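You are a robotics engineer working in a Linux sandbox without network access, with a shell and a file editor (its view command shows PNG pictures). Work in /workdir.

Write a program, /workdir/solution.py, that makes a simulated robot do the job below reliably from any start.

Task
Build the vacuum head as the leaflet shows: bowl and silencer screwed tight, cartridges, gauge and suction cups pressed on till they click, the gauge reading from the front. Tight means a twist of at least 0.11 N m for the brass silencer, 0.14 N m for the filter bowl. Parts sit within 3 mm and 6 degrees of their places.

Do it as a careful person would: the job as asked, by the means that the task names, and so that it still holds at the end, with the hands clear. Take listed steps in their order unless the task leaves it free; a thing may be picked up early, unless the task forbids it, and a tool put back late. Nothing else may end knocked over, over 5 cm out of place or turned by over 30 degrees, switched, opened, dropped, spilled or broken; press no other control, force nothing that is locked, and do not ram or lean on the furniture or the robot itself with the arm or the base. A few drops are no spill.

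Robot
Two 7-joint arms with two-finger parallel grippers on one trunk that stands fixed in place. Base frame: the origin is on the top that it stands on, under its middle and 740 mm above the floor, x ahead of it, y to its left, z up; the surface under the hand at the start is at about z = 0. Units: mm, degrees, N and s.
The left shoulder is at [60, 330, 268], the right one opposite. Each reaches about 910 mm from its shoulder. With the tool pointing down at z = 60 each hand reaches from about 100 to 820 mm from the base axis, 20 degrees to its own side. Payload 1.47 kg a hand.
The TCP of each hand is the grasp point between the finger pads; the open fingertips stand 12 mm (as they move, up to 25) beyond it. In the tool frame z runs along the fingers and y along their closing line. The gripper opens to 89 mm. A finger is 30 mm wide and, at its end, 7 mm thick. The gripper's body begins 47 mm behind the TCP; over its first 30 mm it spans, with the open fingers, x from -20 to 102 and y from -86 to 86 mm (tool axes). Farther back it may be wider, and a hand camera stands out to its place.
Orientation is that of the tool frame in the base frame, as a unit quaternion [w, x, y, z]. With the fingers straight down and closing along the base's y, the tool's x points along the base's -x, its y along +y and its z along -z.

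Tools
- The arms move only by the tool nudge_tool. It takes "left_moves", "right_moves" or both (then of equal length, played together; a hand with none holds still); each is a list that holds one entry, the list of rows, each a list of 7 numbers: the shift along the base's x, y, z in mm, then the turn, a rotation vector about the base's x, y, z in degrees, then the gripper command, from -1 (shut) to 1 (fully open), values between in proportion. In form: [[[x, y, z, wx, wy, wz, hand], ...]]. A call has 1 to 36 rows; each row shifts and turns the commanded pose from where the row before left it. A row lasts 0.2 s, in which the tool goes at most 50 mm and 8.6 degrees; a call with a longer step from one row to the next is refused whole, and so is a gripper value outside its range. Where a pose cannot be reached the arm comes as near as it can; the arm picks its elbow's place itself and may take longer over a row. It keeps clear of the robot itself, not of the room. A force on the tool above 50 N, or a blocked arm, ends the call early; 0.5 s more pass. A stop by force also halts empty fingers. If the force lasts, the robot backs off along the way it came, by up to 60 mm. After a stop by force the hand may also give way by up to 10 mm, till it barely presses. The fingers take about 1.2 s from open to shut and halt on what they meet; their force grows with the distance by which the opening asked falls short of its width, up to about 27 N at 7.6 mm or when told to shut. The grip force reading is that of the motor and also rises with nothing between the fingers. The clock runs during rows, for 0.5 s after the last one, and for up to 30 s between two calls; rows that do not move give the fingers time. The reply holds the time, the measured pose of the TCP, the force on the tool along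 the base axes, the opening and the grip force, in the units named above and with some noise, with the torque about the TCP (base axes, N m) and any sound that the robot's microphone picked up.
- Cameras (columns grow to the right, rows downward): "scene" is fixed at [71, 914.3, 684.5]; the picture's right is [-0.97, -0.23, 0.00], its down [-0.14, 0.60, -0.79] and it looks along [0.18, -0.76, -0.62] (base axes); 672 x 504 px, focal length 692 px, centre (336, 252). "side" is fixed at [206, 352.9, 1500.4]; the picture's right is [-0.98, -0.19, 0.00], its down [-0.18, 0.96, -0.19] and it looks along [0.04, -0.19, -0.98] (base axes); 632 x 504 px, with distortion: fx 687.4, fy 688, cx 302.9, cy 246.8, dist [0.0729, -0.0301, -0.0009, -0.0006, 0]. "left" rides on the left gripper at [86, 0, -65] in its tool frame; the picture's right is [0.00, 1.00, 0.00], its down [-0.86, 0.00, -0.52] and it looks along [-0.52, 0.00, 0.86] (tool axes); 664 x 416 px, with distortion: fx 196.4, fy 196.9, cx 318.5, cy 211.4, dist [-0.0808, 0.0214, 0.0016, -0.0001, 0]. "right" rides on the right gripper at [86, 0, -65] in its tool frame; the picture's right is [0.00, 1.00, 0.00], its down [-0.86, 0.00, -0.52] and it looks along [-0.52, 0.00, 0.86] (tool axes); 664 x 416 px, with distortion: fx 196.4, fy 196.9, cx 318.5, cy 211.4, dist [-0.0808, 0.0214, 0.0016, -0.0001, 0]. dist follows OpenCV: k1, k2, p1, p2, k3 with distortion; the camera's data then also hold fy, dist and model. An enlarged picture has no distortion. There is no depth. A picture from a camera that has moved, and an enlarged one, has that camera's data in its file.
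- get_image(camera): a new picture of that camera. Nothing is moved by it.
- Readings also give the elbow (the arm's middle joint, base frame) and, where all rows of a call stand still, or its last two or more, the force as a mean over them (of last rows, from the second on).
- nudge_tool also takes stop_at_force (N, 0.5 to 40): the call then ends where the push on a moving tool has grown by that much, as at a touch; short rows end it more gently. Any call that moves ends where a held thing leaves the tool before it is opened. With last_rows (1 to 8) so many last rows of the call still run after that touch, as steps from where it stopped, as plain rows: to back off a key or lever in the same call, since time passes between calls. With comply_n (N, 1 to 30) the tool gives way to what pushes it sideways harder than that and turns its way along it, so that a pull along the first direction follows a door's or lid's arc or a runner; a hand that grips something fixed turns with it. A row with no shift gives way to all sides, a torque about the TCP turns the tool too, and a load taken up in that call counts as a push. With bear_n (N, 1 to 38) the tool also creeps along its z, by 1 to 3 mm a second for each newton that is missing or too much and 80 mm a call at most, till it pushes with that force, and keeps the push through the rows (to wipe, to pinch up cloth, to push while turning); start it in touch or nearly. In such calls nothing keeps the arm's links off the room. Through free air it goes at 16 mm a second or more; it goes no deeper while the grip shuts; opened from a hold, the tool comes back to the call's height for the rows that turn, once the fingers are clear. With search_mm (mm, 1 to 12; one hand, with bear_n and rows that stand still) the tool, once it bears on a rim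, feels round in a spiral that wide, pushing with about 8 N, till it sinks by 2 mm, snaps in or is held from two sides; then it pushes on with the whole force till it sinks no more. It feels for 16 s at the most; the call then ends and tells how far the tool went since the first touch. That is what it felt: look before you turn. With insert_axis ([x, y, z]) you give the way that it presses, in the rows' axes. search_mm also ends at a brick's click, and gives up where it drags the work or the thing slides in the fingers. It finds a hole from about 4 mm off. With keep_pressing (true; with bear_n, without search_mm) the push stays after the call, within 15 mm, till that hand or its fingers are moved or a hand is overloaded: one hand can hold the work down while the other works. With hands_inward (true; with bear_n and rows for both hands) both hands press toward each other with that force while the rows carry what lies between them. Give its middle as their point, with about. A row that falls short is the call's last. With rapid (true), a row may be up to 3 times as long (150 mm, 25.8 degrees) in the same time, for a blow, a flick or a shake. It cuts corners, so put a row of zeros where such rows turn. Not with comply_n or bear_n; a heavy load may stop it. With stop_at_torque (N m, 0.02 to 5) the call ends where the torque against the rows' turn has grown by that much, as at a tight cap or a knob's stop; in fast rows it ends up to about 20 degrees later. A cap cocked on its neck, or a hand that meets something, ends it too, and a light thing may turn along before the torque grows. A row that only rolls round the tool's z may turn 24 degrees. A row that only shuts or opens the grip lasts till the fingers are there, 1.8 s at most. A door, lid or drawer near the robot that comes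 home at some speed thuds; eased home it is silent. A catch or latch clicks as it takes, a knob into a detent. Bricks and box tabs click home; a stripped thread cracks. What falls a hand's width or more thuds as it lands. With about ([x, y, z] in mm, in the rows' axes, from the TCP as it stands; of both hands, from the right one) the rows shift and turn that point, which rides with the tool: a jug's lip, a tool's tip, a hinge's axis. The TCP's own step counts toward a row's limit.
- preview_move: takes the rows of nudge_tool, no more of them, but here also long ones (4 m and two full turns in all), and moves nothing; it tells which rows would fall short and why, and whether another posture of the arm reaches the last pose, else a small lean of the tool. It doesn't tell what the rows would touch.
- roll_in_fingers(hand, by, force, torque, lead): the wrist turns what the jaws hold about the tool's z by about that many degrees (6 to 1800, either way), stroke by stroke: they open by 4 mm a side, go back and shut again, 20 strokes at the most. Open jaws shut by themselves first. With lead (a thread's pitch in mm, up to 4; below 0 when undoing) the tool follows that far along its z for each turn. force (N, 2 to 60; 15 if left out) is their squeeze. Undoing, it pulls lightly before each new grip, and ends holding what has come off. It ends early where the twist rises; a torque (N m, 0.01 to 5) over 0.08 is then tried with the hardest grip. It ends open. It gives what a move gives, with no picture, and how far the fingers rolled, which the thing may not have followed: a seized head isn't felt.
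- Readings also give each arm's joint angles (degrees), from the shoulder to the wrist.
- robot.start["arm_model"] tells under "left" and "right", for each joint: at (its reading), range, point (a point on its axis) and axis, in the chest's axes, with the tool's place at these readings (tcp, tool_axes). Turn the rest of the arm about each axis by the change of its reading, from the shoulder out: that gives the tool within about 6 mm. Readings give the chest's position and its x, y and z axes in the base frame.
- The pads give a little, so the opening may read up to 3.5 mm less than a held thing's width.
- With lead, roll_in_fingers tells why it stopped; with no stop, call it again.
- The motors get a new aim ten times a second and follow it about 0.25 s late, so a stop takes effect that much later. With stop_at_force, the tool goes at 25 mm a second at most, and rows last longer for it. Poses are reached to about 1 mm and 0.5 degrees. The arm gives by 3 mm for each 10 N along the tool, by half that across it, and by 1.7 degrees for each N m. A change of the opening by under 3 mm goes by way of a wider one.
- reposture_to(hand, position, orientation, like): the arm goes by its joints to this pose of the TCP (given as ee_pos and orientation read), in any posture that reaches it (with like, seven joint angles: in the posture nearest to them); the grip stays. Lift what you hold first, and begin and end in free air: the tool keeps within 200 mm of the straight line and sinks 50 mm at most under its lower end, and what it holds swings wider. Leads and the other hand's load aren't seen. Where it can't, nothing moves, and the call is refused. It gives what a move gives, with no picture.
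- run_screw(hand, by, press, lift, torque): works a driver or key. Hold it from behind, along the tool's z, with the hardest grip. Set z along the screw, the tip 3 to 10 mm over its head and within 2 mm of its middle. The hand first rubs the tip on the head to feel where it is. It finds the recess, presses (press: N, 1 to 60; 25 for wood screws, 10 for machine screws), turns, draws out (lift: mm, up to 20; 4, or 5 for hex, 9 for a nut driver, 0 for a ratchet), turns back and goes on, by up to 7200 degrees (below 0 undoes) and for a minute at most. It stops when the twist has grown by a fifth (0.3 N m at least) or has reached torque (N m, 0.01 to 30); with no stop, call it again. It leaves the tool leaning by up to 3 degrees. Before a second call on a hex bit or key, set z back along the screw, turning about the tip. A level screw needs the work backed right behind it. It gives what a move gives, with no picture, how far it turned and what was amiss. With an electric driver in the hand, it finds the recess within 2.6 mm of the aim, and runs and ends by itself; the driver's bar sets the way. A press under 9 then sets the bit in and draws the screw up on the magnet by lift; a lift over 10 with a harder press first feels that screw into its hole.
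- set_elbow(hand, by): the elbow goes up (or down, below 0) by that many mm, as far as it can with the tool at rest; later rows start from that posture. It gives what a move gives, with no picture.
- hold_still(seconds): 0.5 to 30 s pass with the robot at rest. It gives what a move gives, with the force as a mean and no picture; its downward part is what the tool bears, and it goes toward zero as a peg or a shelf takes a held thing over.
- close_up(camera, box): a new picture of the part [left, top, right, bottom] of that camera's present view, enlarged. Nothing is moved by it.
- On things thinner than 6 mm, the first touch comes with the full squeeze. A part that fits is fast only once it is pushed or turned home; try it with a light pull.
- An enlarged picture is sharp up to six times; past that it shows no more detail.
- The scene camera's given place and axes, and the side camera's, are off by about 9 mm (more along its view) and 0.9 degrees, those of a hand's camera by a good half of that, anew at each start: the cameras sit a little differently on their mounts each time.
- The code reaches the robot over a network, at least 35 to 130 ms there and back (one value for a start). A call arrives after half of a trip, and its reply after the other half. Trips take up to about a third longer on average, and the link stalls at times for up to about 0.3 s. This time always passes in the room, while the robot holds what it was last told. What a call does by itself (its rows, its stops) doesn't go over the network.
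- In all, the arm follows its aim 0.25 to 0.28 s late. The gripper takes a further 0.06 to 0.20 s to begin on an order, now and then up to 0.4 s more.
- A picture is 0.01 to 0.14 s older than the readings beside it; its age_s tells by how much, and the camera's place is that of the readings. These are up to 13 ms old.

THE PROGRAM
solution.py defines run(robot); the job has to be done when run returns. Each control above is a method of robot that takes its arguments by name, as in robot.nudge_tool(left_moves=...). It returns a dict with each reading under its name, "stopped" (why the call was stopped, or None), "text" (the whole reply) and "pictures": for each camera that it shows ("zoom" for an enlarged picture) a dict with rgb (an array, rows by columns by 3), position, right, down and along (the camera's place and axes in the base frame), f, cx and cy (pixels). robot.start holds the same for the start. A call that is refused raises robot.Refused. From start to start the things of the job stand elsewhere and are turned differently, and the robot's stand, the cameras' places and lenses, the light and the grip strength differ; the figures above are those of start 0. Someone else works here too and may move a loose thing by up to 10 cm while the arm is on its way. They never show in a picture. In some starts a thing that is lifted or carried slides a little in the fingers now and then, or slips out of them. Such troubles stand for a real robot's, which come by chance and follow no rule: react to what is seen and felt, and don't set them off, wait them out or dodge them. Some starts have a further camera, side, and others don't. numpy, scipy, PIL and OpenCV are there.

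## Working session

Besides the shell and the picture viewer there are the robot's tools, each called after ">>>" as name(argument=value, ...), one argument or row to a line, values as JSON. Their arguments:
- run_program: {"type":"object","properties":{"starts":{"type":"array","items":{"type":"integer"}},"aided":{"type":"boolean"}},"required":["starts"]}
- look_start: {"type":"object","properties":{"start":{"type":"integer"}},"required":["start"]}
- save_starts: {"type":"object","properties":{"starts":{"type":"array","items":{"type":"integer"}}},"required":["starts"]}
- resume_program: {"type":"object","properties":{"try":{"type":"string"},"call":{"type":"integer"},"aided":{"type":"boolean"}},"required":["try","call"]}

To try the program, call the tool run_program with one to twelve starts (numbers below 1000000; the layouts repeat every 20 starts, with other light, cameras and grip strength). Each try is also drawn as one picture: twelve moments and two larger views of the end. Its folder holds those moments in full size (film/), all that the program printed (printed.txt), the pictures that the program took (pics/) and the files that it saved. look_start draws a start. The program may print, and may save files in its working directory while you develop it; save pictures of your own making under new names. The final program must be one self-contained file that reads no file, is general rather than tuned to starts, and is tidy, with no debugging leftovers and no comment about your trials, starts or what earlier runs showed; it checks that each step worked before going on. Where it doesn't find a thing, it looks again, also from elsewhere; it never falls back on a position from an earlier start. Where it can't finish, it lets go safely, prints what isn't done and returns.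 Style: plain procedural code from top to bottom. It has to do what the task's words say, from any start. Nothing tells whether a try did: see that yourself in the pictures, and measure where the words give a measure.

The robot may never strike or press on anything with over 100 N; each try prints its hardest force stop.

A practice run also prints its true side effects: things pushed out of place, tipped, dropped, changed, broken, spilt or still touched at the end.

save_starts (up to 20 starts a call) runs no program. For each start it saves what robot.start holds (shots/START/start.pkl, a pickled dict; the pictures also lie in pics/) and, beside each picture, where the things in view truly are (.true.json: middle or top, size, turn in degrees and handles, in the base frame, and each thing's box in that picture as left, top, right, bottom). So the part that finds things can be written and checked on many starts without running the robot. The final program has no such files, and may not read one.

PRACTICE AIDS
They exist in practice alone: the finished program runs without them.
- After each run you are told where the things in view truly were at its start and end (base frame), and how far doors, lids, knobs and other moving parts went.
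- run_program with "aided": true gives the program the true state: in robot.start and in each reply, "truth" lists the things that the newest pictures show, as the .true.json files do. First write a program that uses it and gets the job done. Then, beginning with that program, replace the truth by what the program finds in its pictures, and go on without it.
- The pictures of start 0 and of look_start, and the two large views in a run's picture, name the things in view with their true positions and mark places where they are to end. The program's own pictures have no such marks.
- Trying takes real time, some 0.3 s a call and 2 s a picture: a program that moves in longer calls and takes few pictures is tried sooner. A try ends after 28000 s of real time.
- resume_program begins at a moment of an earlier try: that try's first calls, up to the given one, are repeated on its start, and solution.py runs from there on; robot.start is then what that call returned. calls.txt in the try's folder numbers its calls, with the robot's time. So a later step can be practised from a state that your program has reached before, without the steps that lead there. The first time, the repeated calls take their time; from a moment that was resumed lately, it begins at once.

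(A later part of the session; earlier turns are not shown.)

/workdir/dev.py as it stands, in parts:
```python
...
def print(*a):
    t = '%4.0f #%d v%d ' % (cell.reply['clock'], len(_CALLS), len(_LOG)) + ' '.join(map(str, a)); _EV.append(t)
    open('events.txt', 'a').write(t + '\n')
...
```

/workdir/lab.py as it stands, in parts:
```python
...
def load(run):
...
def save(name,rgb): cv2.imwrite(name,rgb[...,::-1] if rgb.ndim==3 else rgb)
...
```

```bash
cd /workdir && cat src/70_handling.py src/80_fitting.py src/90_main.py
```

```text
# ---------------------------------------------------------------- picking and placing

HOVER = 8.0  # how far over its first touch a part is held for a last look
FRONT_DIAL = -135.0  # the needle's heading on the block when the gauge reads from the front


def grip_pose(part, tool, held):
    """The tool pose near this one that has the part in this grip."""
    spin = yaw_of(np.linalg.inv(part.pose) @ tool @ held)
    if part.kind is BAR or abs(part.pose[2, 2]) < 0.99:
        spin = 180.0 * round(spin / 180.0)
    return part.pose @ frame(yaw=spin) @ np.linalg.inv(held)


def look_at_part(hand, kind, pose):
    return look(hand, apply(pose, UP * kind.height / 2), 52.0 + kind.core[0] / 2)


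def descend(hand, goal, kind):
    """Brings the open fingers down round a part, ready to stop at a touch."""
    if not glide(hand, goal, 4.0, stop_at_force=6.0):
        raise Trouble("the hand touched something on its way to the %s" % kind.name)
    settle(hand, goal)


def rise(hand, by):
    glide(hand, shifted(cell.aim[hand], UP * by), 12.0)


def load_of(kind, held, width):
    """A part in the fingers: its pose in the tool frame, its width there, and a gauge's needle."""
    return SimpleNamespace(kind=kind, held=held, width=width, dial=0.0)


def close_on(hand, kind, grip, pose):
    """Shuts the fingers on the part at this pose and notes how it sits in them."""
    set_gap(hand, 0.0)
    if not (10.0 if grip.skew % 180 else grip.width - 5.5) < finger_gap(hand) < grip.width + 5.5:
        set_gap(hand, grip.opening)
        raise Trouble("the fingers did not close on the %s" % kind.name)
    held = np.linalg.inv(measured(hand)) @ pose
    held[1, 3] = grip.held[1, 3]
    cell.holding[hand] = load_of(kind, held, finger_gap(hand) if grip.skew % 180 else grip.width)


def look_down_on(move, gap):
    """Goes over the part and looks whether it is still as planned; gives the picture and the part as now seen."""
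    travel(move.hand, over(move.grasp), gap)
    middle, axis = middle_of(move.part), move.part.pose[:3, 2]
    view = look(move.hand, middle, 85.0)
    for part in take_stock(view):
        unmoved = np.linalg.norm(middle_of(part) - middle) < 8.0 and part.pose[:3, 2] @ axis > 0.96
        if unmoved and part.kind is move.part.kind:
            return view, part
    raise Trouble("the %s is not as it was" % move.part.kind.name)


def pick(move):
    """Looks at the part from above, comes down round it, looks again and grips it."""
    hand, grip, kind = move.hand, move.grip, move.part.kind
    above, part = look_down_on(move, grip.opening)
    grasp = grip_pose(part, move.grasp, grip.held)
    if crowding(grasp, hand_points(grip.opening), obstacles(but=part), 0.5) == np.inf:
        raise Trouble("there is no room for that grip on the %s" % kind.name)
    glide(hand, over(grasp), 10.0)
    descend(hand, grasp, kind)
    near = pinpointed([above, look_at_part(hand, kind, part.pose)], part)
    cell.parts = [other for other in cell.parts if other is not part]
    if near.score < 0.8 * LIKELY:
        raise Trouble("the %s has moved" % kind.name)
    grasp = grip_pose(near, grasp, grip.held)
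    settle(hand, grasp)
    close_on(hand, kind, grip, grasp @ grip.held)
    rise(hand, 40.0)


def drag(move):
    """Sets the shut fingertips behind the part, or lightly on it, and moves them along."""
    hand, shift = move.hand, (move.release - move.grasp)[:3, 3]
    _, part = look_down_on(move, 0.0)
    cell.parts.remove(part)
    cell.strokes.append([apply(move.grasp, UP * finger_reach(0.0)), 30.0 * unit(shift)])
    touched = not glide(hand, shifted(move.grasp, -UP * move.dip), 2.0, stop_at_force=2.0)
    if touched and move.dip:
        rise(hand, -1.2)
    glide(hand, shifted(cell.aim[hand], shift), 4.0, stop_at_force=14.0)
    glide(hand, shifted(cell.aim[hand], UP * 65.0 - 4.0 * unit(shift)), 12.0)


def has_part(hand):
    load = cell.holding[hand]
    return bool(load) and finger_gap(hand) > 0.4 * load.width


def slid_pose(view, load):
    """The held part's pose as the picture shows it; the farther it has slid, the better that has to fit."""
    kind, prisms, pivot = load.kind, fixtures(), apply(load.held, UP * load.kind.hold)

    def slid(x, y, z, angle):
        return view.tool @ frame(pivot + [x, y, z], 0.0, angle) @ frame(-pivot) @ load.held

    def doubt(x, z, angle):
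        return 0.012 * abs(x) + 0.003 * abs(z) + 0.006 * abs(angle)

    def fitted_from(start, spread):
        pose = fit_outline([view], kind, lambda values: slid(*(start + values)), spread, prisms, (1.5, 1.0))
        return edge_match(view, kind, pose, prisms) - doubt(*start[[0, 2, 3]]), pose

    unmoved, _ = fitted_from(np.zeros(4), [0.3, 3.0, 0.1, 0.1])
    slides = grid(np.arange(-10.0, 10.1), [-1.0, 0.0, 1.0], np.arange(-10.0, 20.1), [0.0])
    starts = []
    for angle in (0.0, 3.0, -3.0, 7.0, -7.0, 12.0, -12.0, 18.0, -18.0, 25.0, -25.0):
        merits = (edge_matches(view, kind, slid(0, 0, 0, angle), prisms, slides[:, :3] @ view.tool[:3, :3].T, 0.7)
                  - doubt(slides[:, 0], slides[:, 2], angle))
        starts.append((merits.max(), slides[merits.argmax()] + [0, 0, 0, angle]))
    starts = [start for _, start in starts[:1] + sorted(starts[1:], key=lambda start: start[0])[-3:]]
    score, pose = max((fitted_from(start, [0.5, 1.0, 1.0, 1.0]) for start in starts), key=lambda fit: fit[0])
    if score < max(unmoved + 0.06, 0.3):
        return view.tool @ load.held
    return shifted(pose, -(np.linalg.inv(view.tool) @ pose - load.held)[1, 3] * view.tool[:3, 1])


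def check_grip(hand):
    """Makes sure that the part is still in the fingers, and follows it if it has slid."""
    load = cell.holding[hand]
    if not has_part(hand):
        raise Trouble("the %s slipped out" % load.kind.name)
    view = look_at_part(hand, load.kind, measured(hand) @ load.held)
    pose = slid_pose(view, load)
    load.held = np.linalg.inv(view.tool) @ pose
    if load.kind is GAUGE:
        load.dial = dial_heading(view, pose)


def let_go(hand):
    """Opens the fingers a little and draws the hand up."""
    load, cell.holding[hand] = cell.holding[hand], None
    set_gap(hand, max(finger_gap(hand), load.width if load else 0.0) + SLACK - 2.0)
    rise(hand, 65.0)


def set_down(hand, goal):
    """Lowers the held part on to the table at this pose."""
    load = cell.holding[hand]
    travel(hand, shifted(goal @ np.linalg.inv(load.held), UP * 3 * HOVER))
    if abs(load.held[1, 2]) < 0.2:
        check_grip(hand)
        glide(hand, shifted(goal @ np.linalg.inv(load.held), UP * HOVER), 8.0, stop_at_force=3.0)
    lowest = apply(goal @ np.linalg.inv(load.held), hand_points(load.width))[:, 2].min()
    glide(hand, shifted(goal @ np.linalg.inv(load.held), -UP * min(lowest, 8.0)), 0.8, stop_at_force=3.0)
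    let_go(hand)
    take_stock(look(hand, goal[:3, 3] + UP * 15.0, 85.0))


def put_aside(hand):
    """Sets the held part down on a free spot nearby, standing if the grip allows it."""
    load, prisms = cell.holding[hand], obstacles()
    grip = SimpleNamespace(held=load.held, opening=load.width + SLACK)
    for tilt in load.kind.tilts:
        places = [(costs[hand] + cost, goal @ frame(yaw=spin), tool)
                  for goal, cost in resting_places(load.kind, tilt, free_spots(cell.aim[hand]), prisms)
                  for spin, tool, costs in stances(load.kind, goal, grip, prisms) if costs[hand] < np.inf]
        for _, goal, tool in sorted(places, key=lambda place: place[0])[:8]:
            if way_to(hand, tool, None):
                return set_down(hand, goal)
    raise Trouble("there is no place for the %s" % load.kind.name)


# ---------------------------------------------------------------- fitting

SEATED = 2.5  # a part counts as home when it is felt or seen within this of its seat


def seat_of(step):
    return cell.block @ frame([*step.port, step.z])


def height_over(hand, step):
    """How far the held part's foot is above its seat."""
    return (measured(hand) @ cell.holding[hand].held)[2, 3] - step.z


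def lined_up(hand, step):
    """The tool pose that has the held part on its seat."""
    load = cell.holding[hand]
    spin = FRONT_DIAL - load.dial if step.kind is GAUGE else step.spin
    return seat_of(step) @ frame(yaw=spin) @ np.linalg.inv(load.held)


def bear(hand, force, rows=4, **options):
    follow(hand, [cell.aim[hand]] * rows, bear_n=force, insert_axis=[0.0, 0.0, -1.0], **options)


def clicked():
    return "snap" in cell.heard


def insert(hand, step):
    """Lowers the held part into its seat till it meets its thread, its catch or its stop."""
    def left_to_go():
        return height_over(hand, step) - step.stop if has_part(hand) and not clicked() else 0.0

    for _ in range(3):
        check_grip(hand)
        hover = shifted(lined_up(hand, step), UP * (step.entry + HOVER))
        glide(hand, hover, 8.0)
        settle(hand, hover)
        for _ in range(2):
            if left_to_go() > 1.5:
                glide(hand, shifted(cell.aim[hand], -UP * (left_to_go() + 3.0)), 1.5, stop_at_force=5.0)
            if left_to_go() > 1.5:
                bear(hand, 10.0, search_mm=5.0)
        if left_to_go() < SEATED:
            return
        glide(hand, at_height(cell.aim[hand], hover[2, 3]), 4.0, stop_at_force=15.0)
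    raise Trouble("the %s did not go in" % step.kind.name)


def press_home(hand):
    """Pushes the part against its stop, and harder each time till it has clicked."""
    for force in (14.0, 19.0, 23.0, 26.0):
        bear(hand, force, 6)
        if clicked() or not has_part(hand):
            break
    return clicked()


def face_front(hand, step):
    """Turns the seated gauge by what it lacks to read from the front."""
    seat = seat_of(step)
    for _ in range(3):
        lack = wrap(FRONT_DIAL - dial_heading(look_at_part(hand, GAUGE, seat), seat))
        if abs(lack) < 1.5 or not has_part(hand):
            return
        turns = [seat @ frame(yaw=angle) @ np.linalg.inv(seat) for angle in np.linspace(0, lack, 2 + int(abs(lack)))]
        if not follow(hand, [turn @ cell.aim[hand] for turn in turns], stop_at_torque=0.15):
            return


def roll(hand, step, by):
    """Turns the part with the fingers; gives the angle and whether the twist rose to the step's torque."""
    command("roll_in_fingers", hand=hand, by=by, force=27.0, torque=step.torque, lead=np.sign(by) * step.lead)
    cell.aim[hand], cell.gap[hand] = measured(hand), finger_gap(hand)
    return abs(cell.reply["fingers rolled"]), "torque" in str(cell.reply["stopped"])


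def screw_home(hand, step):
    """Regrips the part squarely and turns it in till it is tight twice running; backs it out if it binds early."""
    seat, start = seat_of(step), float(np.clip(height_over(hand, step), 0.0, step.stop))
    cell.holding[hand] = None
    set_gap(hand, step.kind.width + 9.0)
    outward = heading(seat[:3, 3] - cell.shoulder[hand])
    yaw = outward + np.clip(wrap(yaw_and_pitch(cell.aim[hand])[0] - outward), -80.0, 80.0)
    square = frame(seat[:3, 3] + UP * start, yaw) @ np.linalg.inv(grip_on(step.kind, 0.0, 0.0).held)
    glide(hand, square, 5.0)
    settle(hand, square)
    turned, was_tight = 0.0, False
    for _ in range(int(start / step.lead) + 5):
        angle, tight = roll(hand, step, 360.0)
        turned += angle
        if tight and was_tight and angle < 45.0:
            if start - step.lead * turned / 360.0 < SEATED:
                return True
            roll(hand, step, -turned - 180.0)
            break
        was_tight = tight
    return False


def draws_out(hand, step):
    """Pulls lightly at the held part; True if it comes off its seat."""
    clear = shifted(cell.aim[hand], UP * (step.entry + HOVER - height_over(hand, step)))
    return glide(hand, clear, 1.5, stop_at_force=6.0)


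def make_fast(hand, step, loose):
    """Inserts the held part if it is loose, screws or presses it home and lets go; True if it was felt to be home."""
    for _ in range(3):
        if loose:
            insert(hand, step)
        if not has_part(hand):
            felt = clicked()
        elif step.lead:
            felt = screw_home(hand, step)
        elif step.clicks:
            felt = press_home(hand)
        else:
            if height_over(hand, step) > SEATED:
                bear(hand, 15.0, 8)
            felt = height_over(hand, step) < SEATED
        loose = not felt and has_part(hand) and draws_out(hand, step)
        if not loose:
            if step.kind is GAUGE:
                face_front(hand, step)
            let_go(hand)
            return felt
    raise Trouble("the %s does not hold" % step.kind.name)


def seen_over_seat(hand, step):
    """How far above its seat the camera shows the part; None if it is not on the seat."""
    kind, seat, prisms = step.kind, seat_of(step) @ frame(yaw=step.spin), fixtures()
    yaw = yaw_and_pitch(cell.aim[hand])[0]
    travel(hand, viewpoint(hand, seat[:3, 3] + 20.0 * level(yaw), max(step.z + kind.height + 70.0, 165.0), yaw))
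    view = look_at_part(hand, kind, shifted(seat, UP * 5.0))
    rough = max(np.arange(-2.0, step.entry + 3.0), key=lambda z: likeness(view, kind, shifted(seat, UP * z), prisms))
    pose = fit_outline([view], kind, lambda v: shifted(seat, v + UP * rough), [0.1, 0.1, 50.0], prisms, (1.5, 1.0))
    return pose[2, 3] - seat[2, 3] if likeness(view, kind, pose, prisms) > 0.7 * LIKELY else None


def take_again(hand, step, move, height):
    """Grips the part where it stands on its seat."""
    grasp = shifted(move.release, UP * height)
    travel(hand, over(grasp), move.grip.opening)
    descend(hand, grasp, step.kind)
    close_on(hand, step.kind, move.grip, grasp @ move.grip.held)


def bring_to_seat(move, step):
    step.spin = yaw_of(np.linalg.inv(seat_of(step)) @ move.goal)
    step.felt, cell.heard = 0, ""
    cell.holding[move.hand].dial = FRONT_DIAL - step.spin
    travel(move.hand, shifted(move.release, UP * (step.entry + HOVER)))


def fit(move, step):
    """Works on the part at its seat till the feel and the picture say that it is fast; False if it is not there."""
    hand, loose = move.hand, True
    for _ in range(4):
        if has_part(hand):
            step.felt += make_fast(hand, step, loose)
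        height = seen_over_seat(hand, step)
        if step.felt > 1 or height is not None and height < SEATED and (step.felt or not (step.lead or step.clicks)):
            cell.fitted.append(Part(kind=step.kind, pose=seat_of(step) @ frame(yaw=step.spin)))
            return True
        if height is None and not step.felt:
            return False
        take_again(hand, step, move, max(height or 0.0, 0.0))
        loose = draws_out(hand, step)
        if loose:
            step.felt, cell.heard = 0, ""
    raise Trouble("the %s is not fast on its seat" % step.kind.name)


# ---------------------------------------------------------------- the job

def leaflet_steps():
    """The parts in the leaflet's order: the seat, and how far over it a part first touches and first stops."""
    def step(kind, port, z, entry, stop=0.0, clicks=False, lead=0.0, torque=0.0):
        return SimpleNamespace(kind=kind, port=port, z=z, entry=entry, stop=stop, clicks=clicks, lead=lead,
                               torque=torque, spin=0.0, felt=0)

    return ([step(ELEMENT, FILTER_PORT, 50.0, 23.0),
             step(SILENCER, SILENCER_PORT, 40.0, 10.0, 5.0, lead=1.5, torque=0.16),
             step(BOWL, FILTER_PORT, 50.0, 36.0, 6.0, lead=2.0, torque=0.19)]
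            + [step(CARTRIDGE, port, 29.0, 21.0, 7.0, clicks=True) for port in GREEN_PORTS]
            + [step(GAUGE, GAUGE_PORT, 32.0, 18.0, 7.0, clicks=True)]
            + [step(SLEEVE, post, 50.0, 70.0) for post in POSTS[::-1]]
            + [step(BAR, (0.0, y), 90.0, 30.0) for y in (135.0, -135.0)]
            + [step(CUP, post, 102.0, 18.0, 6.0, clicks=True) for post in POSTS])


def recover(hand):
    """After something went wrong: gets the hand empty, up and free to move."""
    try:
        if not has_part(hand):
            cell.holding[hand] = None
        rise(hand, max(140.0 - cell.aim[hand][2, 3], 1.0))
        if hand in cell.tangled:
            untangle(hand)
        if has_part(hand):
            put_aside(hand)
    except Trouble as trouble:
        print("while clearing up:", trouble)
        if has_part(hand):
            glide(hand, at_height(cell.aim[hand], 26.0), 3.0, stop_at_force=3.0)
        let_go(hand)


def make_ready(move):
    """Moves a part to where it can be gripped for its seat, or out of another's way."""
    if move.grip:
        pick(move)
        set_down(move.hand, move.goal)
    else:
        drag(move)


def look_afresh(kind):
    """When no move is found: frees both arms, forgets the loose parts and looks for them again."""
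    near = middle_of(known(kind)[0]) if known(kind) else None
    for hand in HANDS:
        park(hand)
        untangle(hand)
    cell.parts, cell.empty_spots = [], []
    search(KINDS, near)


def carry_out(step):
    """Fits one part, looking again and retrying as needed."""
    move, at_seat, last_seen, doubted, stuck = None, False, None, None, 0
    cell.empty_spots, cell.dead_ends = [], []
    for _ in range(30):
        try:
            if at_seat and fit(move, step):
                return True
            at_seat, move = False, None
            if last_seen is not None or not known(step.kind):
                search([step.kind], last_seen)
            move = next_move(step)
            if move is None:
                stuck += 1
                if stuck > 2:
                    return False
                look_afresh(step.kind)
            elif doubted is not None and np.linalg.norm(middle_of(move.part) - doubted) < 25.0:
                doubted, last_seen = None, middle_of(move.part)
                examine(move.part.kind, last_seen)
            elif move.to_seat:
                pick(move)
                bring_to_seat(move, step)
                at_seat, last_seen = True, seat_of(step)[:3, 3]
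            else:
                make_ready(move)
                last_seen = move.release[:3, 3]
        except Trouble as trouble:
            print("retrying:", trouble)
            last_seen, step.felt = measured(cell.hand)[:3, 3], 0
            if move:
                at_seat = move.to_seat and np.linalg.norm((last_seen - seat_of(step)[:3, 3])[:2]) < 60.0
                doubted = middle_of(move.part)
                cell.bad_grips.append(move.release if at_seat else move.grasp)
            recover(cell.hand)
    return False


def withdraw(hand):
    """Puts down what the hand still holds and takes the arm out of the way."""
    try:
        if has_part(hand):
            recover(hand)
        park(hand)
    except Trouble as trouble:
        print("while withdrawing:", trouble)


def run(robot):
    connect(robot)
    steps = leaflet_steps()
    try:
        look_round()
        while steps and carry_out(steps[0]):
            steps.pop(0)
    except Trouble as trouble:
        print("stopped:", trouble)
    for hand in sorted(HANDS, key=lambda hand: hand != cell.hand):
        withdraw(hand)
    print("not done: " + ", ".join(step.kind.name for step in steps) if steps else "the vacuum head is built")
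```

```bash
cd /workdir && for r in 020_start508 021_start516 021_start518 021_start519; do echo "== $r"; ls runs/$r/pics | grep -c png; ls runs/$r/film; grep -v "preview_move$\|nudge_tool$\|close_up$\|set_elbow$" runs/$r/calls.txt | head -20; done; ls runs/021_start518/pics | head -20
```

```text
== 020_start508
91
00_0s.png
01_31s.png
02_59s.png
03_124s.png
04_159s.png
05_226s.png
06_340s.png
07_456s.png
08_566s.png
09_702s.png
10_876s.png
11_1036s.png
91 197.5 s roll_in_fingers
92 225.6 s roll_in_fingers
93 254.3 s roll_in_fingers
94 266.3 s roll_in_fingers
95 278.6 s roll_in_fingers
123 340.1 s roll_in_fingers
124 370.0 s roll_in_fingers
125 408.5 s roll_in_fingers
126 421.3 s roll_in_fingers
== 021_start516
84
00_0s.png
01_33s.png
02_62s.png
03_103s.png
04_134s.png
05_202s.png
06_264s.png
07_386s.png
08_500s.png
09_618s.png
10_776s.png
11_947s.png
89 174.7 s roll_in_fingers
90 202.3 s roll_in_fingers
91 237.8 s roll_in_fingers
92 249.7 s roll_in_fingers
118 322.4 s roll_in_fingers
119 353.0 s roll_in_fingers
120 385.6 s roll_in_fingers
121 400.3 s roll_in_fingers
122 413.4 s roll_in_fingers
== 021_start518
85
00_0s.png
01_30s.png
02_61s.png
03_119s.png
04_147s.png
05_228s.png
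06_315s.png
07_432s.png
08_534s.png
09_662s.png
10_819s.png
11_975s.png
86 198.9 s roll_in_fingers
87 227.9 s roll_in_fingers
88 257.1 s roll_in_fingers
89 269.4 s roll_in_fingers
90 281.5 s roll_in_fingers
116 338.0 s roll_in_fingers
117 367.3 s roll_in_fingers
118 405.6 s roll_in_fingers
119 418.3 s roll_in_fingers
== 021_start519
86
00_0s.png
01_30s.png
02_62s.png
03_109s.png
04_138s.png
05_220s.png
06_304s.png
07_429s.png
08_533s.png
09_629s.png
10_778s.png
11_933s.png
87 190.6 s roll_in_fingers
88 220.1 s roll_in_fingers
89 249.2 s roll_in_fingers
90 261.4 s roll_in_fingers
91 273.5 s roll_in_fingers
115 336.4 s roll_in_fingers
116 367.1 s roll_in_fingers
117 406.5 s roll_in_fingers
118 419.5 s roll_in_fingers
000_left.json
000_left.png
000_right.json
000_right.png
000_scene.json
000_scene.png
000_side.json
000_side.png
008_zoom.json
008_zoom.png
012_zoom.json
012_zoom.png
015_zoom.json
015_zoom.png
019_zoom.json
019_zoom.png
024_zoom.json
024_zoom.png
027_zoom.json
027_zoom.png
```

```bash
cd /workdir && cat > /tmp/sheet.py <<'EOF'
import glob,os,sys
from PIL import Image,ImageDraw
def sheet(run,lo,hi,out,w=266,cols=6):
    fs=[f for f in sorted(glob.glob('runs/%s/pics/*_zoom.png'%run)) if lo<=int(os.path.basename(f)[:3])<=hi]
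    h=int(w*416/664)
    S=Image.new('RGB',(cols*w,((len(fs)+cols-1)//cols)*h))
    for i,f in enumerate(fs):
        im=Image.open(f).convert('RGB').resize((w,h))
        ImageDraw.Draw(im).text((3,3),os.path.basename(f)[:3],fill=(255,0,255))
        S.paste(im,((i%cols)*w,(i//cols)*h))
    S.save(out); print(out,len(fs))
sheet('020_start508',200,400,'/tmp/s508.png')
sheet('021_start516',40,330,'/tmp/s516.png')
sheet('021_start518',290,450,'/tmp/s518.png')
EOF
python3 - < /tmp/sheet.py
```

```text
/tmp/s508.png 33
/tmp/s516.png 44
/tmp/s518.png 19
```

View /tmp/s508.png

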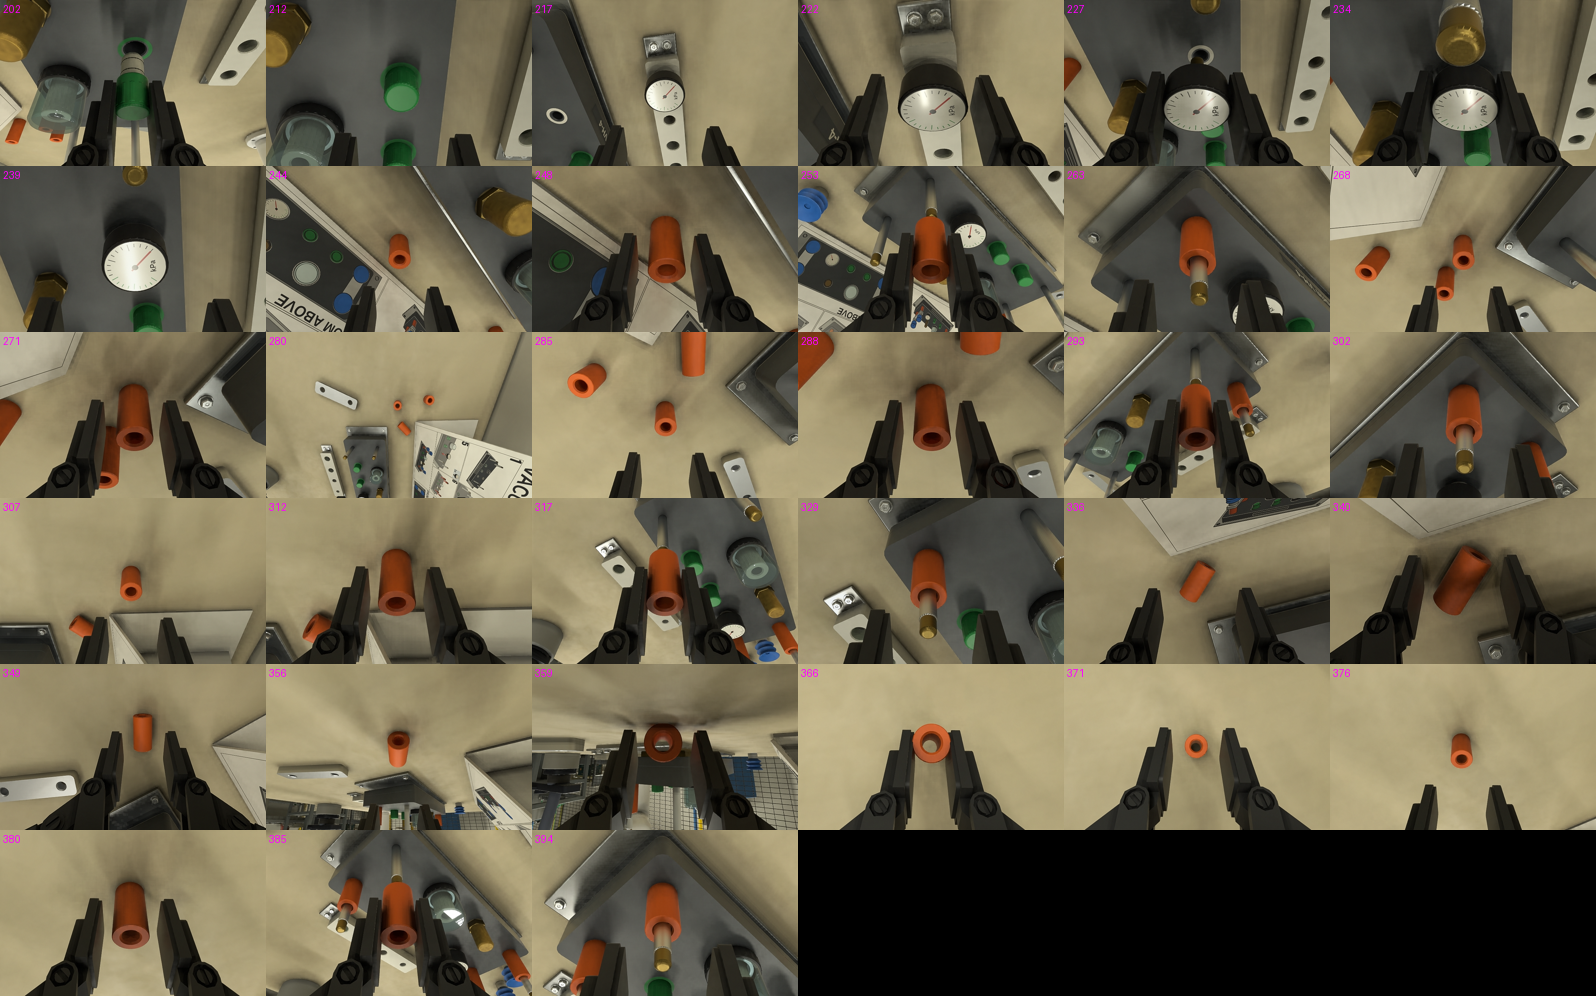

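View /tmp/s516.png

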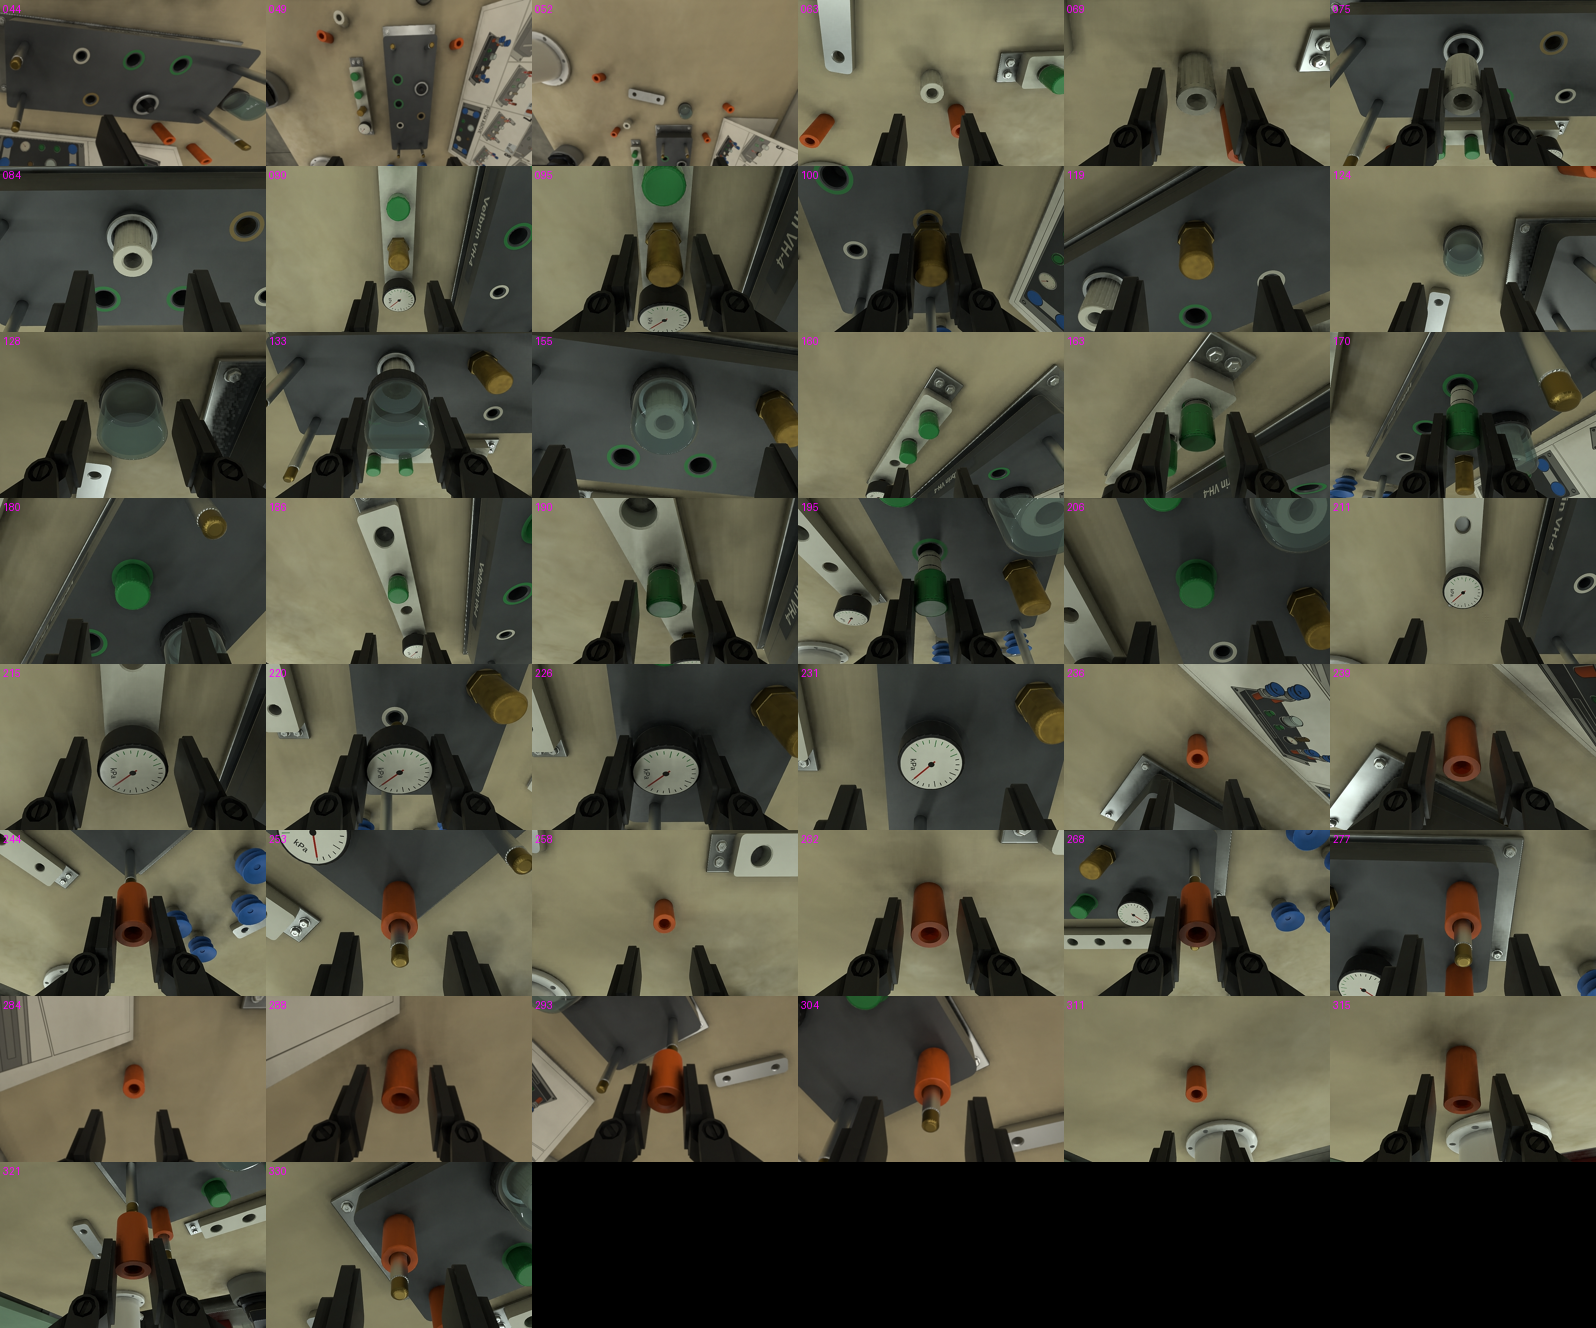

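View /tmp/s518.png

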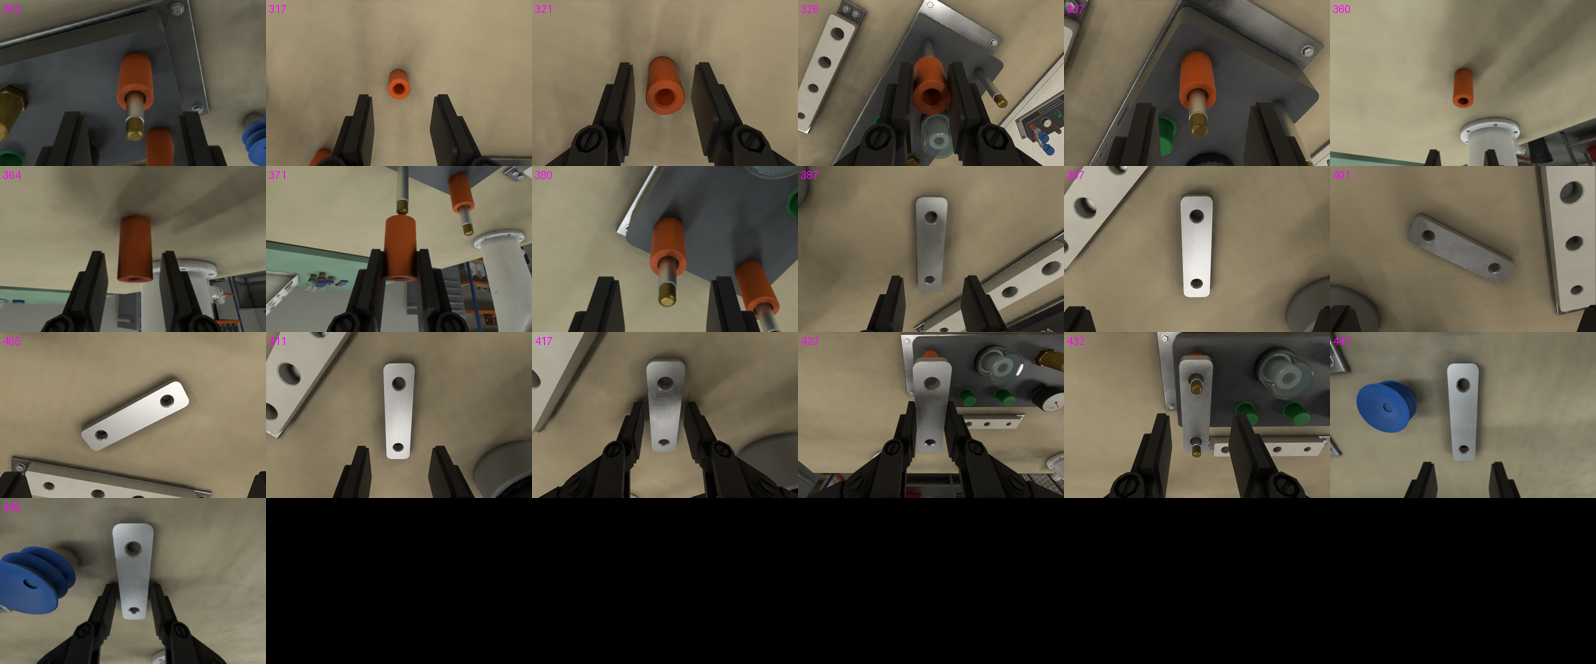

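```bash
cd /workdir && cat > /tmp/sheet2.py <<'EOF'
exec(open('/tmp/sheet.py').read().split("sheet('020")[0])
sheet('021_start516',331,470,'/tmp/s516b.png')
import json,numpy as np,cv2
def where(run,n,px,z):
    j=json.load(open('runs/%s/pics/%03d_zoom.json'%(run,n)))
    im=Image.open('runs/%s/pics/%03d_zoom.png'%(run,n))
    out=[]
    for u,v in px:
        u=u/266*im.size[0]; v=v/166*im.size[1]
        r=np.array(j['along'])+np.array(j['right'])*(u-j['cx'])/j['f']+np.array(j['down'])*(v-j['cy'])/j['f']
        p=np.array(j['position']); out.append((p+r*(z-p[2])/r[2])[:2].round(0))
    print(n,out,np.mean(out,0),np.round(j['position']))
where('021_start518',387,[(931-798,216-166),(931-798,279-166)],12)
where('021_start518',397,[(1197-1064,216-166),(1197-1064,283-166)],12)
where('021_start518',411,[(399-266,383-332),(398-266,447-332)],12)
EOF
python3 - < /tmp/sheet2.py; sed -n 350,372p runs/021_start518/calls.txt
```

```text
/tmp/s516b.png 22
387 [array([142.,  86.]), array([198.,  31.])] [170.   58.5] [111. 110. 159.]
397 [array([199.,  11.]), array([145.,  66.])] [172.   38.5] [254. -40. 222.]
411 [array([200.,  10.]), array([145.,  67.])] [172.5  38.5] [231. -12. 165.]
350 722.0 s close_up
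351 723.3 s nudge_tool
352 728.1 s nudge_tool
353 730.7 s nudge_tool
354 730.9 s preview_move
355 731.0 s preview_move
356 731.1 s preview_move
357 731.2 s preview_move
358 737.2 s nudge_tool
359 737.2 s close_up
360 737.3 s preview_move
361 737.4 s preview_move
362 741.6 s nudge_tool
363 741.6 s close_up
364 741.7 s preview_move
365 741.8 s preview_move
366 746.0 s nudge_tool
367 746.0 s close_up
368 753.4 s preview_move
369 753.5 s preview_move
370 753.5 s preview_move
371 761.1 s nudge_tool
372 762.1 s nudge_tool
```

View /tmp/s516b.png

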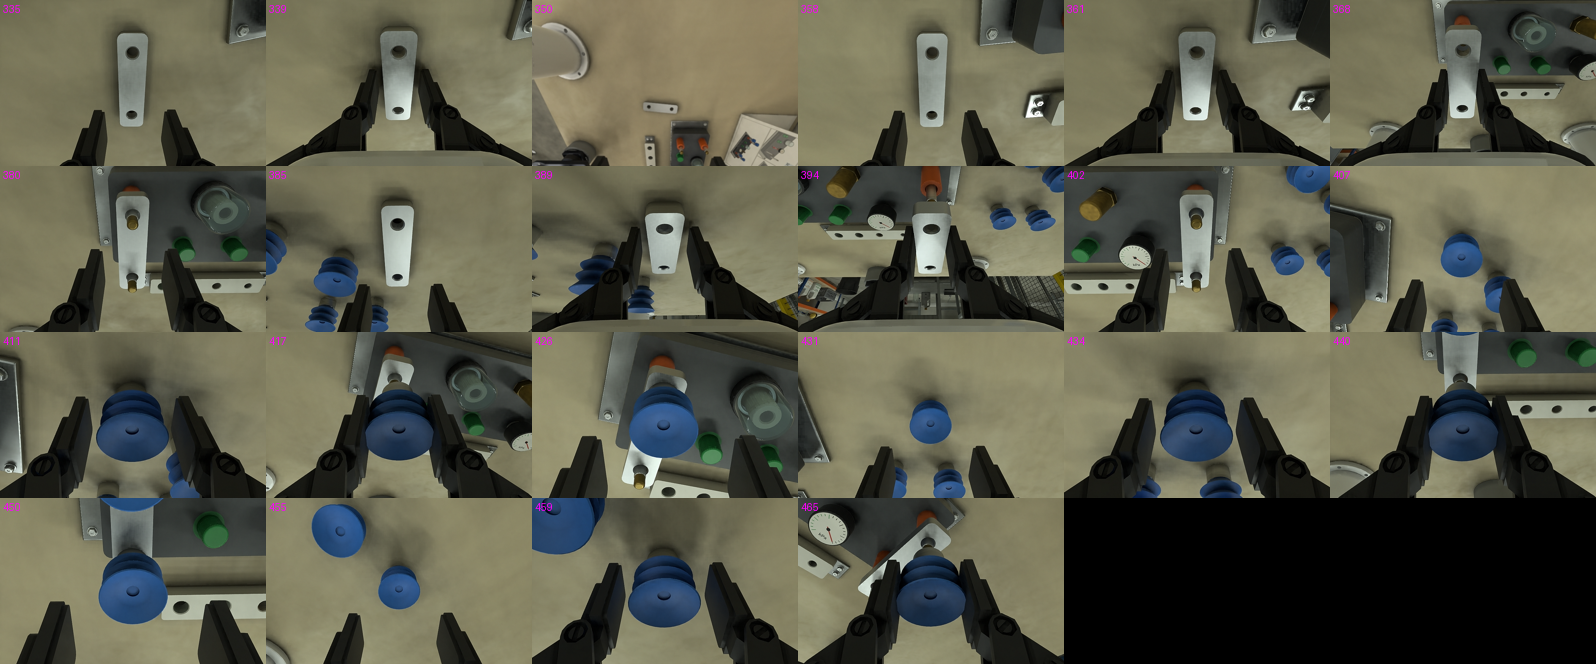

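```bash
cd /workdir && cp solution.py /tmp/solution_final.py && md5sum solution.py runs/021_start518/solution.py runs/020_start500/solution.py && python3 - <<'EOF'
import glob,os
calls=[l.split() for l in open('runs/021_start518/calls.txt')]
cu=[c for c in calls if c[3]=='close_up']
pics=sorted(glob.glob('runs/021_start518/pics/*_zoom.png'))
print(len(cu),len(pics))
for c,p in zip(cu,pics):
    if 370<int(os.path.basename(p)[:3])<420: print(c,os.path.basename(p))
EOF
sed -n 340,354p runs/021_start518/calls.txt
```

```text
4ac57c3769bee514b1218e546addf124  solution.py
4ac57c3769bee514b1218e546addf124  runs/021_start518/solution.py
4ac57c3769bee514b1218e546addf124  runs/020_start500/solution.py
81 81
['335', '694.6', 's', 'close_up'] 371_zoom.png
['343', '709.5', 's', 'close_up'] 380_zoom.png
['350', '722.0', 's', 'close_up'] 387_zoom.png
['359', '737.2', 's', 'close_up'] 397_zoom.png
['363', '741.6', 's', 'close_up'] 401_zoom.png
['367', '746.0', 's', 'close_up'] 405_zoom.png
['373', '762.2', 's', 'close_up'] 411_zoom.png
['379', '770.1', 's', 'close_up'] 417_zoom.png
340 706.9 s nudge_tool
341 707.0 s preview_move
342 709.4 s nudge_tool
343 709.5 s close_up
344 710.1 s preview_move
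345 715.0 s nudge_tool
346 715.1 s preview_move
347 715.2 s preview_move
348 715.3 s preview_move
349 721.9 s nudge_tool
350 722.0 s close_up
351 723.3 s nudge_tool
352 728.1 s nudge_tool
353 730.7 s nudge_tool
354 730.9 s preview_move
```

```bash
cd /workdir && cat > solution.py <<'EOF'
from PIL import Image
def run(robot):
    print(robot.start["text"])
    for cam in ("scene","left","right"):
        r=robot.get_image(camera=cam)
        Image.fromarray(r["pictures"][cam]["rgb"]).save("probe_%s.png"%cam)
    print(robot.hold_still(seconds=1.0)["text"])
EOF
```

```text
(no output)
```

>>> resume_program(
  try="021_start518",
  call=352,
)

```text
start 518: the program ran to its end; ended at 730 s after 4 calls; force stops 0; side effects: none; picture: runs/022_start518/film.png
truly, at the start (base frame, mm): filter element middle [516.0, 24.0, 18.0], turned -128.0 degrees; orange buffer sleeve middle [658.0, 355.0, 20.0], turned 135.0 degrees; orange buffer sleeve middle [420.0, 348.0, 20.0], turned 40.0 degrees; orange buffer sleeve middle [285.0, 343.0, 20.0], turned -41.0 degrees; orange buffer sleeve middle [187.0, 232.0, 20.0], turned -5.0 degrees; tie bar middle [172.0, 48.0, 6.0], turned 44.0 degrees; tie bar middle [298.0, -241.0, 6.0], turned -94.0 degrees; ejector cartridge middle [241.0, 235.0, 22.0], turned -73.0 degrees; ejector cartridge middle [273.0, 80.0, 26.0], turned -90.0 degrees; brass silencer middle [273.0, 32.0, 34.0], turned -90.0 degrees; vacuum gauge middle [273.0, -24.0, 27.0], turned -90.0 degrees; filter bowl middle [457.0, 447.0, 22.0], turned 152.0 degrees; blue suction cup middle [326.0, -180.0, 21.0], turned -157.0 degrees; blue suction cup middle [397.0, -230.0, 21.0], turned -61.0 degrees; blue suction cup middle [489.0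, -208.0, 21.0], turned -65.0 degrees; blue suction cup middle [595.0, -276.0, 21.0], turned -94.0 degrees
truly, at the end (base frame, mm): filter element middle [448.0, 95.0, 68.0], turned -101.0 degrees; orange buffer sleeve middle [381.0, -85.0, 70.0], turned 119.0 degrees; orange buffer sleeve middle [455.0, -85.0, 70.0], turned 47.0 degrees; orange buffer sleeve middle [381.0, 185.0, 70.0], turned -13.0 degrees; orange buffer sleeve middle [455.0, 185.0, 70.0], turned -8.0 degrees; tie bar middle [172.0, 48.0, 6.0], turned 44.0 degrees; tie bar middle [298.0, -241.0, 6.0], turned -94.0 degrees; ejector cartridge middle [386.0, 118.0, 51.0], turned -81.0 degrees; ejector cartridge middle [386.0, 54.0, 51.0], turned -89.0 degrees; brass silencer middle [452.0, 15.0, 64.0], turned -109.0 degrees; vacuum gauge middle [388.0, -14.0, 55.0], turned -91.0 degrees; filter bowl middle [448.0, 95.0, 72.0], turned 156.0 degrees; blue suction cup middle [326.0, -180.0, 21.0], turned -157.0 degrees; blue suction cup middle [397.0, -230.0, 21.0], turned -61.0 degrees; blue suction cup middle [489.0, -208.0, 21.0], turned -65.0 degrees; blue suction cup middle [595.0, -276.0, 21.0], turned -94.0 degrees
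clock: 728.1
left_ee_pos: [296.2, 666.3, 213.3]
left_orientation: [-0.001, 0.887, 0.462, -0.002]
left_contact_force: [-0.5, 0.3, -0.6]
left_wrist_torque: [-0.07, -0.02, 0.0]
left_finger_gap: 33.4
left_gripper_force: 0.1
left_joint angles: [-32.9, -10.8, -20.9, 130.3, -4.7, 60.0, 4.0]
left_elbow: [42.9, 341.8, 566.7]
right_ee_pos: [171.9, 48.9, 24.1]
right_orientation: [0.001, 0.385, 0.923, -0.002]
right_contact_force: [-0.2, -0.7, 0.7]
right_wrist_torque: [0.03, 0.01, -0.01]
right_finger_gap: 41.3
right_gripper_force: 0.0
right_joint angles: [-61.4, -14.2, 137.6, 143.7, 20.9, 27.5, -76.3]
right_elbow: [38.0, -219.0, 542.4]
right joints allow a turn about the tool's z of: [260.0, -110.0]
chest position: [0.3, -0.0, 267.9]
chest axes: [[1.0, 0.0, 0.0], [0.0, 1.0, 0.0], [0.0, 0.0, 1.0]]
stopped in row 18 (right hand): the force on the tool changed by as much as was asked; the commanded pose now lies on the row's line, as far along as the tool got
clock: 730.3
left_ee_pos: [296.2, 666.3, 213.3]
left_orientation: [-0.001, 0.887, 0.462, -0.002]
left_contact_force: [0.0, -0.2, -1.0]
left_mean force: [-0.02, -0.2, -0.26]
left_wrist_torque: [0.02, 0.01, -0.01]
left_finger_gap: 33.4
left_gripper_force: 0.0
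left_joint angles: [-32.9, -10.8, -20.9, 130.3, -4.7, 60.0, 4.0]
left_elbow: [42.9, 341.8, 566.7]
right_ee_pos: [171.9, 48.9, 24.2]
right_orientation: [0.001, 0.385, 0.923, -0.002]
right_contact_force: [0.4, -0.7, -0.5]
right_mean force: [-0.23, -0.06, 0.14]
right_wrist_torque: [-0.02, -0.02, -0.01]
right_finger_gap: 41.3
right_gripper_force: 0.2
right_joint angles: [-61.4, -14.2, 137.6, 143.7, 20.8, 27.5, -76.3]
right_elbow: [38.0, -219.0, 542.4]
chest position: [0.3, -0.0, 267.9]
chest axes: [[1.0, 0.0, 0.0], [0.0, 1.0, 0.0], [0.0, 0.0, 1.0]]
```

```bash
cd /workdir && cp /tmp/solution_final.py solution.py && md5sum solution.py && ls runs | tail -2 && ls runs/022*
```

```text
4ac57c3769bee514b1218e546addf124  solution.py
021_start519
022_start518
calls.txt
film
film.png
pics
printed.txt
probe_left.png
probe_right.png
probe_scene.png
solution.py
```

```bash
cd /workdir && md5sum solution.py /tmp/solution_final.py runs/020_start500/solution.py runs/021_start519/solution.py && python3 -c "
import numpy as np
print('fingertip z at the stop:', 24.1-(np.sqrt(55**2-(41.3/2-9)**2)-29.9))
from PIL import Image
a=Image.open('runs/022_start518/probe_scene.png');b=Image.open('runs/022_start518/probe_right.png')
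S=Image.new('RGB',(a.width+b.width,max(a.height,b.height)));S.paste(a,(0,0));S.paste(b,(a.width,0));S.save('/tmp/probe.png')"; grep -n "def grip_on" -A22 solution.py; grep -n "def crowding" -A22 solution.py
```

```text
4ac57c3769bee514b1218e546addf124  solution.py
4ac57c3769bee514b1218e546addf124  /tmp/solution_final.py
4ac57c3769bee514b1218e546addf124  runs/020_start500/solution.py
4ac57c3769bee514b1218e546addf124  runs/021_start519/solution.py
fingertip z at the stop: 0.24800003720791608
1354:def grip_on(kind, tilt, pitch, aside=0.0, depth=8.0, slack=SLACK, skew=0.0, cost=0.0):
1355-    """A grip at this pitch on a part that rests at this tilt; held is the part's pose in the tool frame."""
1356-    pose = at_rest(kind, np.zeros(3), skew, tilt)
1357-    width, hold = kind.width, apply(pose, UP * kind.hold)
1358-    if skew % 180:
1359-        body = apply(pose, kind.rims[0])
1360-        width, hold = np.ptp(body[:, 1]), (body.min(0) + body.max(0)) / 2
1361-    corner = -12.0 * np.clip(pitch / 45.0, -1, 1)
1362-    tool = tool_frame([0, 0, 0], 0.0, pitch)
1363-    lift = (15.0 - abs(corner)) * abs(np.sin(np.radians(pitch))) - min(depth, hold[2] - 2.0)
1364-    tool[:3, 3] = hold + [aside, 0.0, lift] - apply(tool, [corner, 0.0, finger_reach(width)])
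1365-    return SimpleNamespace(held=np.linalg.inv(tool) @ pose, width=width, opening=width + slack, skew=skew,
1366-                           cost=cost + (SLACK - slack) / 2)
1367-
1368-
1369-def grips_between(kind, from_tilt, to_tilt):
1370-    """The grips for a move from one way of resting to another, the plainest first."""
1371-    slacks, lying = (SLACK, SLACK / 2), from_tilt if from_tilt % 180 else to_tilt
1372-    if kind is BAR:
1373-        grips = [grip_on(kind, 0.0, pitch, aside, slack=slack, cost=(aside / 14.0) ** 2)
1374-                 for pitch in (0, 15, -15, 30, -30) for aside in (0, 20, -20, 38, -38) for slack in slacks]
1375-    elif lying % 180 == 0:
1376-        grips = [grip_on(kind, lying, pitch, aside, slack=slack, cost=abs(aside) / 3.0)
1391:def crowding(tool, points, prisms, least_room=2.5):
1392-    """A cost for how near the hand comes to things; infinite if it would touch."""
1393-    points = apply(tool, points)
1394-    room = distances(prisms, points)
1395-    if room.min() < least_room or points[:, 2].min() < 1.0:
1396-        return np.inf
1397-    near = np.maximum(14.0 - room, 0.0) ** 2
1398-    return near.max() / 20.0 + near.sum() / 500.0
1399-
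1400-
1401-def camera_at(hand, tool):
1402-    return (tool @ cell.camera_in_tool[hand])[:3, 3]
1403-
1404-
1405-def strain(hand, tool):
1406-    """A cost for how near the arm comes to the ends of its range and to the other arm; infinite beyond them."""
1407-    def beyond(excess, scale):
1408-        return (max(excess, 0.0) / scale) ** 2
1409-
1410-    arm, longest = posture(hand, tool), posture(hand, at_height(tool, max(tool[2, 3] + 50.0, 190.0))).span
1411-    if (arm.span < 115.0 or longest > 645.0 or abs(arm.last_joint) > 170.0 or arm.bend < 10.0
1412-            or distances(furniture()[:2], arm.wrist) < 55.0):
1413-        return np.inf
```

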